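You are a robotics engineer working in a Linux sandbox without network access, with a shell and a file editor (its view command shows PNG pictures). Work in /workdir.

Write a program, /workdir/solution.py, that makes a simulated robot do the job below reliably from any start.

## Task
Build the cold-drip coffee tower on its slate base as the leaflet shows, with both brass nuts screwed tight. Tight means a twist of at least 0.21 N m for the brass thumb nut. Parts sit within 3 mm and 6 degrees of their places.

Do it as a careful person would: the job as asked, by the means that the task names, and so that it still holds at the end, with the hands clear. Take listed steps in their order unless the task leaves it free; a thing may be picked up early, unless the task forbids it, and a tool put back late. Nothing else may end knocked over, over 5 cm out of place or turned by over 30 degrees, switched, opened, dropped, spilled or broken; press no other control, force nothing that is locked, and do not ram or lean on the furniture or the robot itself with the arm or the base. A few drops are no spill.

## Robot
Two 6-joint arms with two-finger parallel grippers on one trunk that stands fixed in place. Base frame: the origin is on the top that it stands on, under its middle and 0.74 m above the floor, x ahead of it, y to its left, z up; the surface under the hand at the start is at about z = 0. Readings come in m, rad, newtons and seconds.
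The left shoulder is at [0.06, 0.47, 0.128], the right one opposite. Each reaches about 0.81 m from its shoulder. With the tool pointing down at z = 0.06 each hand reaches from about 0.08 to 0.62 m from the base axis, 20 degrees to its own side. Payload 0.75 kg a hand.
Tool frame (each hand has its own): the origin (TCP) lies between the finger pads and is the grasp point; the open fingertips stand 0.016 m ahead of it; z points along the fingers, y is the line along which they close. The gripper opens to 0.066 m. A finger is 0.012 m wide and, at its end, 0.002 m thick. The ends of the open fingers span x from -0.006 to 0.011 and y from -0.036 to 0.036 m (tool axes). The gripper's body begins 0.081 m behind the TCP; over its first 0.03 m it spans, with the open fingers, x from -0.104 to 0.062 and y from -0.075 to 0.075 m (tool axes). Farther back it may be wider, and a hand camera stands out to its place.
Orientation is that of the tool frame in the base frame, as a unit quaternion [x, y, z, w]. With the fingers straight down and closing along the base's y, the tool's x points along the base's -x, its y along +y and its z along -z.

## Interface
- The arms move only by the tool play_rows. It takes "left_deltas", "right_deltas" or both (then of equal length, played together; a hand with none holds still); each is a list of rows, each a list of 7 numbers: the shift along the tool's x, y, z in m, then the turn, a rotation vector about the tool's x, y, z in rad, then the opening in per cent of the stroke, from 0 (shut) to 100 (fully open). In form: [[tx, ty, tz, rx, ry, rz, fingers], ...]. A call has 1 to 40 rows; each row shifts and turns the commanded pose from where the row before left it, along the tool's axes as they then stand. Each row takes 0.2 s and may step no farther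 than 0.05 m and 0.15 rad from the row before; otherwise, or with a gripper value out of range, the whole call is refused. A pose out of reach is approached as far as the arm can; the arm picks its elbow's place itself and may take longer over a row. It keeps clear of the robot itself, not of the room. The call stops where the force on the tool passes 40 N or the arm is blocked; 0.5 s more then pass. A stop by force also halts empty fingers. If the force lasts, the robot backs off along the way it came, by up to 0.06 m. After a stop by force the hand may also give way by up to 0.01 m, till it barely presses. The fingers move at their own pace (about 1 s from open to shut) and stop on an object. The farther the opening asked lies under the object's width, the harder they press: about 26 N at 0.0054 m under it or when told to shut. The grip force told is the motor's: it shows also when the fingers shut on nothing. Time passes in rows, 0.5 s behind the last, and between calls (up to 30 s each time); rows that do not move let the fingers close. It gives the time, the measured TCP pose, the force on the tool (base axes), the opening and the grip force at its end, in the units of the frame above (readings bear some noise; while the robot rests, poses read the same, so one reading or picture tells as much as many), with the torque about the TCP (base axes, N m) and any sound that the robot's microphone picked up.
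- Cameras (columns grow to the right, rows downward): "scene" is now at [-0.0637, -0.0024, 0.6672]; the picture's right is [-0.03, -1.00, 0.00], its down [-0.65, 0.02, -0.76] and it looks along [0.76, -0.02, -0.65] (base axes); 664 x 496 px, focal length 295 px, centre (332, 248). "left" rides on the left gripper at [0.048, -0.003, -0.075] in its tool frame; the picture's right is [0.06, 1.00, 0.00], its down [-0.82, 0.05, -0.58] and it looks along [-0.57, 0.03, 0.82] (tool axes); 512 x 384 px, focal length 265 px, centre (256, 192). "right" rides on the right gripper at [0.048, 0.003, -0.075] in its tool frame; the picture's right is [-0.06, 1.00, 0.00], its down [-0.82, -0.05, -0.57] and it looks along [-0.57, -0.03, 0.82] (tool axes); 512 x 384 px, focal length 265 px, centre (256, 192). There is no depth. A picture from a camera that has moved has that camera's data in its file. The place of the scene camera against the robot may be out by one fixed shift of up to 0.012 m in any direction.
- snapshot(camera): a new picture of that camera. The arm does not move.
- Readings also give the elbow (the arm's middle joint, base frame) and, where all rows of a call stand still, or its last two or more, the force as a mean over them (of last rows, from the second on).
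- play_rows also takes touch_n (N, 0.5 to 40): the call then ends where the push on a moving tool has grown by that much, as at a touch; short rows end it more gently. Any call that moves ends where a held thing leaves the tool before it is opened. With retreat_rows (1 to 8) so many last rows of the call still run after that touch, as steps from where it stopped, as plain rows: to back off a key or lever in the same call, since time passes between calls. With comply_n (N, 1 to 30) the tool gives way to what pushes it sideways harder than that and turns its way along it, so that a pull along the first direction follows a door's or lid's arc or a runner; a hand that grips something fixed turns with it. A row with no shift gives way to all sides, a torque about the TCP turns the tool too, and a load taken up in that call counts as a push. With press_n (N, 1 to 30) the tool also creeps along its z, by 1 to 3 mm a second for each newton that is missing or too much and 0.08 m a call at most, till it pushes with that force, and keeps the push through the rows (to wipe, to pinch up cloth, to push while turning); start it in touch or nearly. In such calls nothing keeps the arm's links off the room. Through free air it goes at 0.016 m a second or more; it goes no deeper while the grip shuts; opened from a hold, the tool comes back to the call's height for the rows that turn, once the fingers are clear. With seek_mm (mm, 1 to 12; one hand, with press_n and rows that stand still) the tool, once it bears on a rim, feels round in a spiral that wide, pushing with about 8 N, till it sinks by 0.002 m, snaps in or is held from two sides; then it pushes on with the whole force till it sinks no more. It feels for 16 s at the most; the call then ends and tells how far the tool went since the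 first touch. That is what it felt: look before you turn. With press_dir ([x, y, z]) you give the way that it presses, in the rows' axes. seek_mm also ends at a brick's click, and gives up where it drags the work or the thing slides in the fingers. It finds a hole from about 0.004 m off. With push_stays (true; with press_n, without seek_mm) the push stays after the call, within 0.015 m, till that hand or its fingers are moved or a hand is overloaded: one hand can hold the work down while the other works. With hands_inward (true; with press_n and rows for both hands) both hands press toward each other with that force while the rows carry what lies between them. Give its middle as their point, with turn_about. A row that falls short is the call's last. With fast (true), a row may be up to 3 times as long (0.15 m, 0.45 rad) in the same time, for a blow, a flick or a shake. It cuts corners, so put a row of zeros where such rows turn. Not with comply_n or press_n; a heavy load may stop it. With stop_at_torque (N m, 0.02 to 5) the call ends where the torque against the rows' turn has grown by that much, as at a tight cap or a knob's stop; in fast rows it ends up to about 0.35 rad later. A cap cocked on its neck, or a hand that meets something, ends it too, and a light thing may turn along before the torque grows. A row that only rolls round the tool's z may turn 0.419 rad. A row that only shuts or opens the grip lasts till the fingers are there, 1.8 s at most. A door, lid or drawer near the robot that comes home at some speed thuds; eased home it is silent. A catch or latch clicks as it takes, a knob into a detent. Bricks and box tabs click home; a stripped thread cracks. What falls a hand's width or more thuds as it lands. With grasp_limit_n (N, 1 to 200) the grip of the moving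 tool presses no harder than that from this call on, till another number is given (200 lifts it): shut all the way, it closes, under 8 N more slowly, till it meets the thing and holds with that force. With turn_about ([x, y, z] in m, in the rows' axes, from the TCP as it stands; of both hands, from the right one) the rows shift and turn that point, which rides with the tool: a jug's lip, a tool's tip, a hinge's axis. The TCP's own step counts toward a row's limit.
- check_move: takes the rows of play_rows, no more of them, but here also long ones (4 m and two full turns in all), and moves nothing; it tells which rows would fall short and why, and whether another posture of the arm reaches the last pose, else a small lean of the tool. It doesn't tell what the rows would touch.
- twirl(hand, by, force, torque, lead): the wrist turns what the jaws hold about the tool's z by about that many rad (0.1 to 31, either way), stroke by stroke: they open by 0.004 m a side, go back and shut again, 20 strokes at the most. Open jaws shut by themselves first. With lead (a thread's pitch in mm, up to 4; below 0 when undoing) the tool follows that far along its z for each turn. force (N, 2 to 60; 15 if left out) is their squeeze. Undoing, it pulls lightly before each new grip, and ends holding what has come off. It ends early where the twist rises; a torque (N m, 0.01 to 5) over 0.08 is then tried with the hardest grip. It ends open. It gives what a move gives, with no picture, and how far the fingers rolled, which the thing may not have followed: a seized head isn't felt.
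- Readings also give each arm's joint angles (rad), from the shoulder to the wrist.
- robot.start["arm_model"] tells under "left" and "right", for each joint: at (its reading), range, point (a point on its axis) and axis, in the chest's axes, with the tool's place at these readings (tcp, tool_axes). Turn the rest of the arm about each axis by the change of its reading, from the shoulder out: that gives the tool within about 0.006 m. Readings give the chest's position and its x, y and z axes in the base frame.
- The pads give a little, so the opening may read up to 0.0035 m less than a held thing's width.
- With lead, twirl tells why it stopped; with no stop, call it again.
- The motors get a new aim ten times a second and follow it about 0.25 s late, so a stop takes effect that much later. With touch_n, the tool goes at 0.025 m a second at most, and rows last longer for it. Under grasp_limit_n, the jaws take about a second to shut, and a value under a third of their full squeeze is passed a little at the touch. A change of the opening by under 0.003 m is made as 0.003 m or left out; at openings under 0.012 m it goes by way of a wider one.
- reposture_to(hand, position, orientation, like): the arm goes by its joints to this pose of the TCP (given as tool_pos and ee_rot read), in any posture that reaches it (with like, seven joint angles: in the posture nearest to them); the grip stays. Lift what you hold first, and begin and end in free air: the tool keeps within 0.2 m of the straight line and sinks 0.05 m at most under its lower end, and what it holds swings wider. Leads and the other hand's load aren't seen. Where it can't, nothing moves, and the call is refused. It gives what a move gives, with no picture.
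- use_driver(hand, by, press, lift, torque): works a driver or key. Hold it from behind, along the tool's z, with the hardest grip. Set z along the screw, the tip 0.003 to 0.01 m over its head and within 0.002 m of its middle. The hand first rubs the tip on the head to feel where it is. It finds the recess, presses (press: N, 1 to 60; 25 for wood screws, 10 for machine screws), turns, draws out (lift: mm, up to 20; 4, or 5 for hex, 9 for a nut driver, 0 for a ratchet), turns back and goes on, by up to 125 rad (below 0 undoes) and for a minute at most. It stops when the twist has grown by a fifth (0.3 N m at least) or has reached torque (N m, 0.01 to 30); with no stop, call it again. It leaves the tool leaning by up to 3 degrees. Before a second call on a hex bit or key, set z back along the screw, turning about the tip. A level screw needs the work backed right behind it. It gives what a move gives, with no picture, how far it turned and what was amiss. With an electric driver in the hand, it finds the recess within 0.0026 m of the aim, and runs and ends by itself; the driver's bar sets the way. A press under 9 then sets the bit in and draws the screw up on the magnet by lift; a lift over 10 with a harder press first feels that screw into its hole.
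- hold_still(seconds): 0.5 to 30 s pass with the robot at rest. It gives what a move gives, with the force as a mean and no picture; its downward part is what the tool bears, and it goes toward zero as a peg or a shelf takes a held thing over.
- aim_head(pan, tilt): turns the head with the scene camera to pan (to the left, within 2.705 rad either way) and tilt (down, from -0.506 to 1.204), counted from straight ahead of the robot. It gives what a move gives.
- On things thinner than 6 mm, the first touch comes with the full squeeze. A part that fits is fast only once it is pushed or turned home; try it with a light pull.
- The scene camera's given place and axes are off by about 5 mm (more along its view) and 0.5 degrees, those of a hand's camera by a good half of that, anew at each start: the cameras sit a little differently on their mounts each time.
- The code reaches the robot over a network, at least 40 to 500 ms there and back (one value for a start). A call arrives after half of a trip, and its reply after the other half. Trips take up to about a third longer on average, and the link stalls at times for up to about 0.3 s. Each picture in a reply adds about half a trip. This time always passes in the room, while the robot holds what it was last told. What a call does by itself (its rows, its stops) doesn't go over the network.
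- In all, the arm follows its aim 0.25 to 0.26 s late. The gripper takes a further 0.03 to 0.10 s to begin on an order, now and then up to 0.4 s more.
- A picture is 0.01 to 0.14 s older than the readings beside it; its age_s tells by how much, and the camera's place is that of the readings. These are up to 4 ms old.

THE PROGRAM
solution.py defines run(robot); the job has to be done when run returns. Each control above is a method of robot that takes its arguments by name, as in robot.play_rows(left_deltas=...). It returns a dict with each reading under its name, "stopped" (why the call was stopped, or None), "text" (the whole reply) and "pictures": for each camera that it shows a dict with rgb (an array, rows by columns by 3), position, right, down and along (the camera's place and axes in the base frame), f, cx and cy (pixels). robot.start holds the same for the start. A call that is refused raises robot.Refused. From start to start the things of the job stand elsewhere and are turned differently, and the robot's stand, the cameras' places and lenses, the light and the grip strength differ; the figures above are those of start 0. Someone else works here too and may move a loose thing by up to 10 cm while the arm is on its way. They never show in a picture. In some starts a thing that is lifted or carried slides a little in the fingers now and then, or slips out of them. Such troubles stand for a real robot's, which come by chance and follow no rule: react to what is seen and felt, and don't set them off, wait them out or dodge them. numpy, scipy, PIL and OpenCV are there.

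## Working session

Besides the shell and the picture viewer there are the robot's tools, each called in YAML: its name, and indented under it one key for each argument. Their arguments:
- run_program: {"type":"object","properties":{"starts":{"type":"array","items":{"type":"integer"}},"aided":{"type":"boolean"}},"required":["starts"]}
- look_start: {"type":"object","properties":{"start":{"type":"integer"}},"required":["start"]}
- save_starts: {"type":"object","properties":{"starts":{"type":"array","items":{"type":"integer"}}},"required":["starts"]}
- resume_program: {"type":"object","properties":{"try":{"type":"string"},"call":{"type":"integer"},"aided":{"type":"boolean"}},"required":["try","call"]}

Start 0 reads:
time_s: 0.0
left_tool_pos: [0.3723, 0.1866, 0.219]
left_ee_rot: [0.003, 1.0, 0.004, -0.007]
left_force: [-0.2, -0.1, 0.5]
left_wrist_torque: [-0.02, -0.05, 0.02]
left_gripper_width: 0.0659
left_finger_force: 0.0
left_joint angles: [0.737, 0.225, 0.0, 1.306, 0.002, 1.627, 0.73]
left_elbow: [0.1529, 0.386, 0.4069]
right_tool_pos: [0.2809, -0.0631, 0.26]
right_ee_rot: [-0.002, 1.0, -0.007, -0.003]
right_force: [0.6, 0.4, 0.7]
right_wrist_torque: [-0.05, 0.05, 0.0]
right_gripper_width: 0.0659
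right_finger_force: 0.0
right_joint angles: [1.073, 0.424, 0.0, 0.867, 0.002, 1.866, 1.068]
right_elbow: [0.1447, -0.3139, 0.3769]
chest position: [0.0001, 0.0, 0.128]
chest axes: [[1.0, -0.0004, 0.0], [0.0004, 1.0, 0.0], [0.0, 0.0, 1.0]]
head pan, tilt: [-0.026, 0.709]
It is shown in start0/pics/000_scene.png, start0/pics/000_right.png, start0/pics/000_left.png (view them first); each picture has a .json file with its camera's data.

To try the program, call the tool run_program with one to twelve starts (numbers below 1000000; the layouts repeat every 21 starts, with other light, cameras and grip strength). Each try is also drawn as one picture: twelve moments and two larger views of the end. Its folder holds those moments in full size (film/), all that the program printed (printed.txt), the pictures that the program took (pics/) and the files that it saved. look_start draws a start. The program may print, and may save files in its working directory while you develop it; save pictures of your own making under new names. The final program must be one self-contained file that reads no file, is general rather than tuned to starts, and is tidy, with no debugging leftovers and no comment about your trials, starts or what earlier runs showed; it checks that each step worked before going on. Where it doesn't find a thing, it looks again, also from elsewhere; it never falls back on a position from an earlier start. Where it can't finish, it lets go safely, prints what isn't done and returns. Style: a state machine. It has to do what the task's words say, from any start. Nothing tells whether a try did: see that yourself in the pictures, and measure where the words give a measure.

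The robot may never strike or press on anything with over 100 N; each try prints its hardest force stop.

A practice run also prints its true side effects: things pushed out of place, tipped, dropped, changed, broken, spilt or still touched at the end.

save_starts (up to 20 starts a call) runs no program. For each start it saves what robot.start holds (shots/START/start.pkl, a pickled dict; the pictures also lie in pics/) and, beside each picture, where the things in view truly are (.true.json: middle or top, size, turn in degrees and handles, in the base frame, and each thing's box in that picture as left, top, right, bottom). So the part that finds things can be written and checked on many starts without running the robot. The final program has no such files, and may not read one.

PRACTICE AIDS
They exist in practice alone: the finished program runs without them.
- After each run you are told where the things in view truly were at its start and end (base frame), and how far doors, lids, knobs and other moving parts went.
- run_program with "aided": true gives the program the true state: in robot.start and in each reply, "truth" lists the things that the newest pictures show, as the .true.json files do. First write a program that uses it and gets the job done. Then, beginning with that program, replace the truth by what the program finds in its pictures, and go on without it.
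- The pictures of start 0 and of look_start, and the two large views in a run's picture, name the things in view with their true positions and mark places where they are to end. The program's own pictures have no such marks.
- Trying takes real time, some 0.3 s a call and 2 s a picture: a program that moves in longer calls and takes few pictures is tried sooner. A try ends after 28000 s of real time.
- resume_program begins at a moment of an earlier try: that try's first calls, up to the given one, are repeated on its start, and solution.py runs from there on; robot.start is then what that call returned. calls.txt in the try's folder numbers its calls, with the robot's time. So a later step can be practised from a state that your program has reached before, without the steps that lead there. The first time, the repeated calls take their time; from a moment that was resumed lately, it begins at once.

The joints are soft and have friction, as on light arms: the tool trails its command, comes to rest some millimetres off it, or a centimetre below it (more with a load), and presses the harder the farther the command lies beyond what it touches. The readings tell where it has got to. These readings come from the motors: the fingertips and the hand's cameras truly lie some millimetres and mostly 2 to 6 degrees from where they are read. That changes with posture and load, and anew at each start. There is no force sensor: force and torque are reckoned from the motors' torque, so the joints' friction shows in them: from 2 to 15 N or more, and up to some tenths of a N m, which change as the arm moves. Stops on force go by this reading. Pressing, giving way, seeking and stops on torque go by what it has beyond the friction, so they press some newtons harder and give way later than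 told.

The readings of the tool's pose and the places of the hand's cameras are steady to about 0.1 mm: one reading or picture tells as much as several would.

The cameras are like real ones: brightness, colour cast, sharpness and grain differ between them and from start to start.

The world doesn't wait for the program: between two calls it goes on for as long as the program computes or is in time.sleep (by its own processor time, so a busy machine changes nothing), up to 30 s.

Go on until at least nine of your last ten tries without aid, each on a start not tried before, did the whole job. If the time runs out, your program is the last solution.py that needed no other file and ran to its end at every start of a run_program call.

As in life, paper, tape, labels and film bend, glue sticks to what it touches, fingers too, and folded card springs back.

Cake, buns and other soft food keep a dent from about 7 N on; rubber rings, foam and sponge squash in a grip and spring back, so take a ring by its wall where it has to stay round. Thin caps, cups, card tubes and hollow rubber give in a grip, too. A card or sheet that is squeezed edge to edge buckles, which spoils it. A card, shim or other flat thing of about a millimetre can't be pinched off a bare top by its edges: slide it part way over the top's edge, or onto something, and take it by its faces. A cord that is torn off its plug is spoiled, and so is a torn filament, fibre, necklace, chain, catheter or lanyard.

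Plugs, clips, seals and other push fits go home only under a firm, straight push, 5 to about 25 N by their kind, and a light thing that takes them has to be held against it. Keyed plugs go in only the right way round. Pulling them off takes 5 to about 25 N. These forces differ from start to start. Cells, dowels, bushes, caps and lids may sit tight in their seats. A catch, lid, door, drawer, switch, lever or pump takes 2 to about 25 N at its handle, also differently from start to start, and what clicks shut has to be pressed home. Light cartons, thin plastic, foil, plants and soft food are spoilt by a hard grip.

```bash
cd /workdir && ls -laR . | head -50 && cat start0/pics/*.json
```

```text
.:
total 16
drwxr-xr-x  4 agent agent 4096 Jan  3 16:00 .
drwxr-xr-x 22 root  root  4096 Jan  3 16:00 ..
drwxr-xr-x  2 agent agent 4096 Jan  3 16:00 pics
drwxr-xr-x  3 agent agent 4096 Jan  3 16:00 start0

./pics:
total 8
drwxr-xr-x 2 agent agent 4096 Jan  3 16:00 .
drwxr-xr-x 4 agent agent 4096 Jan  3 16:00 ..

./start0:
total 12
drwxr-xr-x 3 agent agent 4096 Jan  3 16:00 .
drwxr-xr-x 4 agent agent 4096 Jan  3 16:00 ..
drwxr-xr-x 2 agent agent 4096 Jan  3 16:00 pics

./start0/pics:
total 1144
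drwxr-xr-x 2 agent agent   4096 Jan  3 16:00 .
drwxr-xr-x 3 agent agent   4096 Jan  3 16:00 ..
-rw-r--r-- 1 agent agent    197 Jan  1  1970 000_left.json
-rw-r--r-- 1 agent agent 299332 Jan  1  1970 000_left.png
-rw-r--r-- 1 agent agent    201 Jan  1  1970 000_right.json
-rw-r--r-- 1 agent agent 283713 Jan  1  1970 000_right.png
-rw-r--r-- 1 agent agent    200 Jan  1  1970 000_scene.json
-rw-r--r-- 1 agent agent 559021 Jan  1  1970 000_scene.png
{"position": [0.3248, 0.182, 0.2957], "right": [-0.0533, 0.9985, 0.0097], "down": [0.8245, 0.0385, 0.5645], "along": [0.5634, 0.0382, -0.8253], "f": 264.7, "cx": 256.0, "cy": 192.0, "age_s": 0.025}{"position": [0.2324, -0.0586, 0.3354], "right": [0.0566, 0.9983, -0.0148], "down": [0.8212, -0.0382, 0.5694], "along": [0.5679, -0.0444, -0.8219], "f": 264.7, "cx": 256.0, "cy": 192.0, "age_s": 0.033}{"position": [-0.0637, -0.0024, 0.6672], "right": [-0.0258, -0.9997, 0.0], "down": [-0.651, 0.0168, -0.7589], "along": [0.7587, -0.0196, -0.6512], "f": 295.3, "cx": 332.0, "cy": 248.0, "age_s": 0.045}
```

View /workdir/start0/pics/000_scene.png

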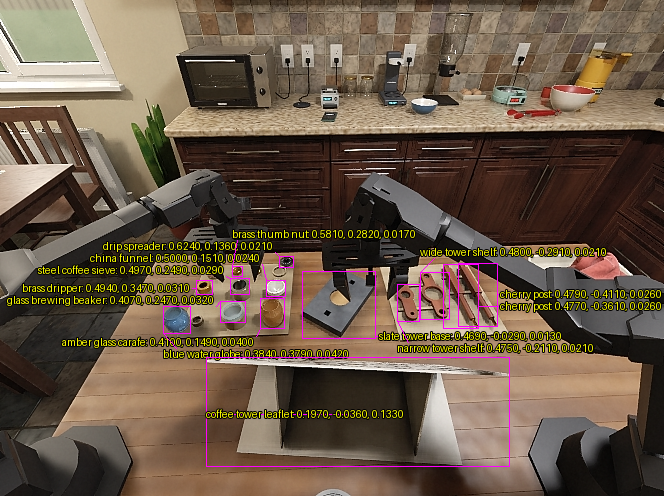

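View /workdir/start0/pics/000_right.png

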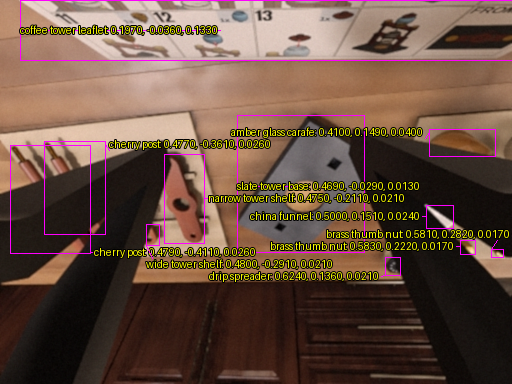

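View /workdir/start0/pics/000_left.png

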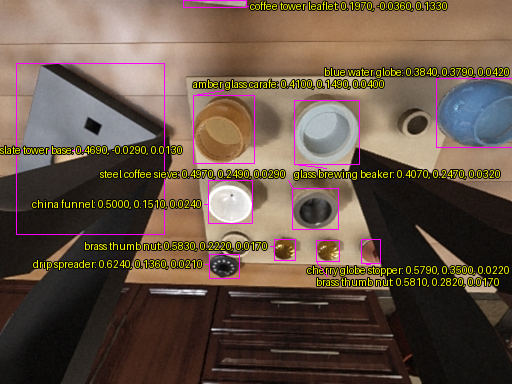

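save_starts:
  starts: [0,1,2,3,4,5,6,7,8,9,10,11,12,13,14,15,16,17,18,19]

```text
shots/0: start.pkl, pics/000_scene.true.json, pics/000_right.true.json, pics/000_left.true.json
shots/1: start.pkl, pics/000_scene.true.json, pics/000_right.true.json, pics/000_left.true.json
shots/2: start.pkl, pics/000_scene.true.json, pics/000_right.true.json, pics/000_left.true.json
shots/3: start.pkl, pics/000_scene.true.json, pics/000_right.true.json, pics/000_left.true.json
shots/4: start.pkl, pics/000_scene.true.json, pics/000_right.true.json, pics/000_left.true.json
shots/5: start.pkl, pics/000_scene.true.json, pics/000_right.true.json, pics/000_left.true.json
shots/6: start.pkl, pics/000_scene.true.json, pics/000_right.true.json, pics/000_left.true.json
shots/7: start.pkl, pics/000_scene.true.json, pics/000_right.true.json, pics/000_left.true.json
shots/8: start.pkl, pics/000_scene.true.json, pics/000_right.true.json, pics/000_left.true.json
shots/9: start.pkl, pics/000_scene.true.json, pics/000_right.true.json, pics/000_left.true.json
shots/10: start.pkl, pics/000_scene.true.json, pics/000_right.true.json, pics/000_left.true.json
shots/11: start.pkl, pics/000_scene.true.json, pics/000_right.true.json, pics/000_left.true.json
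shots/12: start.pkl, pics/000_scene.true.json, pics/000_right.true.json, pics/000_left.true.json
shots/13: start.pkl, pics/000_scene.true.json, pics/000_right.true.json, pics/000_left.true.json
shots/14: start.pkl, pics/000_scene.true.json, pics/000_right.true.json, pics/000_left.true.json
shots/15: start.pkl, pics/000_scene.true.json, pics/000_right.true.json, pics/000_left.true.json
shots/16: start.pkl, pics/000_scene.true.json, pics/000_right.true.json, pics/000_left.true.json
shots/17: start.pkl, pics/000_scene.true.json, pics/000_right.true.json, pics/000_left.true.json
shots/18: start.pkl, pics/000_scene.true.json, pics/000_right.true.json, pics/000_left.true.json
shots/19: start.pkl, pics/000_scene.true.json, pics/000_right.true.json, pics/000_left.true.json
```

look_start:
  start: 1

```text
time_s: 0.0
left_tool_pos: [0.3735, 0.185, 0.2193]
left_ee_rot: [0.002, 1.0, 0.006, -0.006]
left_force: [0.0, -0.7, -0.2]
left_wrist_torque: [-0.03, -0.05, 0.03]
left_gripper_width: 0.066
left_finger_force: 0.1
left_joint angles: [0.738, 0.234, 0.0, 1.293, 0.0, 1.63, 0.735]
left_elbow: [0.1538, 0.384, 0.406]
right_tool_pos: [0.3248, -0.137, 0.2673]
right_ee_rot: [-0.002, 1.0, -0.006, -0.004]
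right_force: [0.6, 1.2, 0.3]
right_wrist_torque: [0.02, -0.02, 0.01]
right_gripper_width: 0.066
right_finger_force: 0.1
right_joint angles: [0.899, 0.264, 0.0, 1.091, 0.0, 1.805, 0.895]
right_elbow: [0.1439, -0.3641, 0.4022]
chest position: [0.0001, 0.0, 0.1281]
chest axes: [[1.0, 0.0004, 0.0], [-0.0004, 1.0, 0.0], [0.0, 0.0, 1.0]]
head pan, tilt: [-0.066, 0.993]
pictures: runs/002_start1/pics/000_scene.png, runs/002_start1/pics/000_right.png, runs/002_start1/pics/000_left.png
```

```bash
cd /workdir && ls shots/0 shots/0/pics && cat shots/0/pics/000_scene.true.json && echo && python3 -c "
import pickle
d=pickle.load(open('shots/0/start.pkl','rb'))
for k,v in d.items():
    if k=='pictures':
        for c,p in v.items(): print(c,{a:(b if a!='rgb' else b.shape) for a,b in p.items()})
    else: print(k,v)
"; nproc; free -g; python3 -V; pip list 2>/dev/null
```

```text
shots/0:
pics
start.pkl

shots/0/pics:
000_left.json
000_left.png
000_left.true.json
000_right.json
000_right.png
000_right.true.json
000_scene.json
000_scene.png
000_scene.true.json
{"time_s": 0.0, "things": [{"name": "slate tower base", "centre": [0.469, -0.029, 0.013], "size": [0.19, 0.12, 0.027], "yaw": 146.0, "tilt": 0, "foot_top_z": [0.0, 0.027], "box": [302, 271, 375, 338]}, {"name": "cherry post", "centre": [0.479, -0.411, 0.026], "size": [0.02, 0.02, 0.222], "yaw": 93.0, "tilt": 90, "foot_top_z": [0.016, 0.036], "box": [458, 263, 497, 326]}, {"name": "cherry post", "centre": [0.477, -0.361, 0.026], "size": [0.02, 0.02, 0.222], "yaw": 93.0, "tilt": 90, "foot_top_z": [0.016, 0.036], "box": [443, 264, 478, 328]}, {"name": "wide tower shelf", "centre": [0.48, -0.291, 0.021], "size": [0.162, 0.066, 0.01], "yaw": -177.0, "tilt": 0, "foot_top_z": [0.016, 0.026], "box": [420, 272, 449, 319]}, {"name": "narrow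 tower shelf", "centre": [0.475, -0.211, 0.021], "size": [0.162, 0.046, 0.01], "yaw": -177.0, "tilt": 0, "foot_top_z": [0.016, 0.026], "box": [397, 284, 419, 321]}, {"name": "amber glass carafe", "centre": [0.41, 0.149, 0.04], "size": [0.056, 0.056, 0.063], "yaw": 92.0, "tilt": 0, "foot_top_z": [0.008, 0.071], "box": [260, 298, 284, 328]}, {"name": "china funnel", "centre": [0.5, 0.151, 0.024], "size": [0.052, 0.052, 0.03], "yaw": 92.0, "tilt": 0, "foot_top_z": [0.009, 0.039], "box": [266, 280, 285, 296]}, {"name": "glass brewing beaker", "centre": [0.407, 0.247, 0.032], "size": [0.058, 0.058, 0.046], "yaw": 92.0, "tilt": 0, "foot_top_z": [0.009, 0.055], "box": [220, 301, 245, 322]}, {"name": "steel coffee sieve", "centre": [0.497, 0.249, 0.029], "size": [0.05, 0.05, 0.04], "yaw": 92.0, "tilt": 0, "foot_top_z": [0.009, 0.049], "box": [230, 278, 249, 294]}, {"name": "drip spreader", "centre": [0.624, 0.136, 0.021], "size": [0.044, 0.044, 0.025], "yaw": 25.0, "tilt": 1, "foot_top_z": [0.007, 0.034], "box": [279, 256, 293, 267]}, {"name": "brass dripper", "centre": [0.494, 0.347, 0.031], "size": [0.036, 0.036, 0.044], "yaw": 92.0, "tilt": 0, "foot_top_z": [0.009, 0.053], "box": [196, 280, 212, 294]}, {"name": "blue water globe", "centre": [0.384, 0.379, 0.042], "size": [0.056, 0.056, 0.068], "yaw": -147.0, "tilt": 0, "foot_top_z": [0.008, 0.076], "box": [163, 306, 190, 333]}, {"name": "cherry globe stopper", "centre": [0.579, 0.35, 0.022], "size": [0.044, 0.044, 0.025], "yaw": 92.0, "tilt": 0, "foot_top_z": [0.009, 0.034]}, {"name": "brass thumb nut", "centre": [0.583, 0.222, 0.017], "size": [0.028, 0.028, 0.018], "yaw": 92.0, "tilt": 0, "foot_top_z": [0.008, 0.027]}, {"name": "brass thumb nut", "centre": [0.581, 0.282, 0.017], "size": [0.028, 0.028, 0.018], "yaw": 92.0, "tilt":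 0, "foot_top_z": [0.008, 0.027], "box": [232, 266, 242, 276]}, {"name": "coffee tower leaflet", "centre": [0.197, -0.036, 0.133], "size": [0.42, 0.193, 0.265], "yaw": 86.0, "tilt": 0, "foot_top_z": [0.0, 0.265], "box": [206, 357, 509, 466]}]}
stopped None
text time_s: 0.0
left_tool_pos: [0.3723, 0.1866, 0.219]
left_ee_rot: [0.003, 1.0, 0.004, -0.007]
left_force: [-0.2, -0.1, 0.5]
left_wrist_torque: [-0.02, -0.05, 0.02]
left_gripper_width: 0.0659
left_finger_force: 0.0
left_joint angles: [0.737, 0.225, 0.0, 1.306, 0.002, 1.627, 0.73]
left_elbow: [0.1529, 0.386, 0.4069]
right_tool_pos: [0.2809, -0.0631, 0.26]
right_ee_rot: [-0.002, 1.0, -0.007, -0.003]
right_force: [0.6, 0.4, 0.7]
right_wrist_torque: [-0.05, 0.05, 0.0]
right_gripper_width: 0.0659
right_finger_force: 0.0
right_joint angles: [1.073, 0.424, 0.0, 0.867, 0.002, 1.866, 1.068]
right_elbow: [0.1447, -0.3139, 0.3769]
chest position: [0.0001, 0.0, 0.128]
chest axes: [[1.0, -0.0004, 0.0], [0.0004, 1.0, 0.0], [0.0, 0.0, 1.0]]
head pan, tilt: [-0.026, 0.709]
time_s 0.0
left_tool_pos [0.3723, 0.1866, 0.219]
left_ee_rot [0.003, 1.0, 0.004, -0.007]
left_force [-0.2, -0.1, 0.5]
left_wrist_torque [-0.02, -0.05, 0.02]
left_gripper_width 0.0659
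left_finger_force 0.0
left_joint angles [0.737, 0.225, 0.0, 1.306, 0.002, 1.627, 0.73]
left_elbow [0.1529, 0.386, 0.4069]
right_tool_pos [0.2809, -0.0631, 0.26]
right_ee_rot [-0.002, 1.0, -0.007, -0.003]
right_force [0.6, 0.4, 0.7]
right_wrist_torque [-0.05, 0.05, 0.0]
right_gripper_width 0.0659
right_finger_force 0.0
right_joint angles [1.073, 0.424, 0.0, 0.867, 0.002, 1.866, 1.068]
right_elbow [0.1447, -0.3139, 0.3769]
chest position [0.0001, 0.0, 0.128]
chest axes [[1.0, -0.0004, 0.0], [0.0004, 1.0, 0.0], [0.0, 0.0, 1.0]]
head pan, tilt [-0.026, 0.709]
scene {'position': array([-0.0637, -0.0024,  0.6672]), 'right': array([-0.0258, -0.9997,  0.    ]), 'down': array([-0.651 ,  0.0168, -0.7589]), 'along': array([ 0.7587, -0.0196, -0.6512]), 'f': 295.3, 'cx': 332.0, 'cy': 248.0, 'age_s': 0.045, 'rgb': (496, 664, 3)}
right {'position': array([ 0.2324, -0.0586,  0.3354]), 'right': array([ 0.0566,  0.9983, -0.0148]), 'down': array([ 0.8212, -0.0382,  0.5694]), 'along': array([ 0.5679, -0.0444, -0.8219]), 'f': 264.7, 'cx': 256.0, 'cy': 192.0, 'age_s': 0.033, 'rgb': (384, 512, 3)}
left {'position': array([0.3248, 0.182 , 0.2957]), 'right': array([-0.0533,  0.9985,  0.0097]), 'down': array([0.8245, 0.0385, 0.5645]), 'along': array([ 0.5634,  0.0382, -0.8253]), 'f': 264.7, 'cx': 256.0, 'cy': 192.0, 'age_s': 0.025, 'rgb': (384, 512, 3)}
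arm_model {'left': {'at': [0.73583, 0.2255, 0.0, 1.30603, 0.00262, 1.627, 0.72972], 'range': [[-3.05433, 3.05433], [-1.81514, 1.22173], [0.0, 0.0], [0.03491, 3.10669], [-3.05433, 3.05433], [-1.8326, 2.19911], [-3.05433, 3.05433]], 'point': [[0.06, 0.47, -0.048], [0.06, 0.47, 0.0], [0.06, 0.47, 0.0], [0.1528, 0.386, 0.2791], [0.3009, 0.2519, 0.287], [0.375, 0.1848, 0.2909], [0.3735, 0.1858, 0.1862]], 'axis': [[0.0, 0.0, -1.0], [0.6712, 0.7413, 0.0], [0.0, 0.0, 0.0], [0.6712, 0.7413, 0.0], [-0.7407, 0.6706, -0.0393], [0.6712, 0.7412, -0.0025], [0.0143, -0.0095, 0.9999]], 'slides': [False, False, False, False, False, False, False], 'tcp': [0.3722, 0.1867, 0.0912], 'tool_axes': [[-0.9999, 0.0053, 0.0136], [0.0054, 0.9999, 0.0094], [-0.0135, 0.0095, -0.9999]]}, 'right': {'at': [1.07303, 0.42446, 0.0, 0.86673, 0.00087, 1.86663, 1.06779], 'range': [[-3.05433, 3.05433], [-1.81514, 1.22173], [0.0, 0.0], [0.03491, 3.10669], [-3.05433, 3.05433], [-1.8326, 2.19911], [-3.05433, 3.05433]], 'point': [[0.06, -0.47, -0.048], [0.06, -0.47, 0.0], [0.06, -0.47, 0.0], [0.1449, -0.3138, 0.2489], [0.2367, -0.1449, 0.3041], [0.2826, -0.0604, 0.3317], [0.2817, -0.0619, 0.227]], 'axis': [[0.0, 0.0, 1.0], [-0.8786, 0.4775, 0.0], [0.0, 0.0, 0.0], [-0.8786, 0.4775, 0.0], [0.459, 0.8445, 0.276], [-0.8787, 0.4773, 0.0009], [-0.0085, -0.0138, -0.9999]], 'slides': [False, False, False, False, False, False, False], 'tcp': [0.281, -0.0632, 0.132], 'tool_axes': [[-1.0, -0.0045, 0.0077], [-0.0046, 0.9999, -0.0137], [-0.0077, -0.0138, -0.9999]]}}
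2
               total        used        free      shared  buff/cache   available
Mem:               3           0           3           0           0           3
Swap:              0           0           0
Python 3.13.15
```

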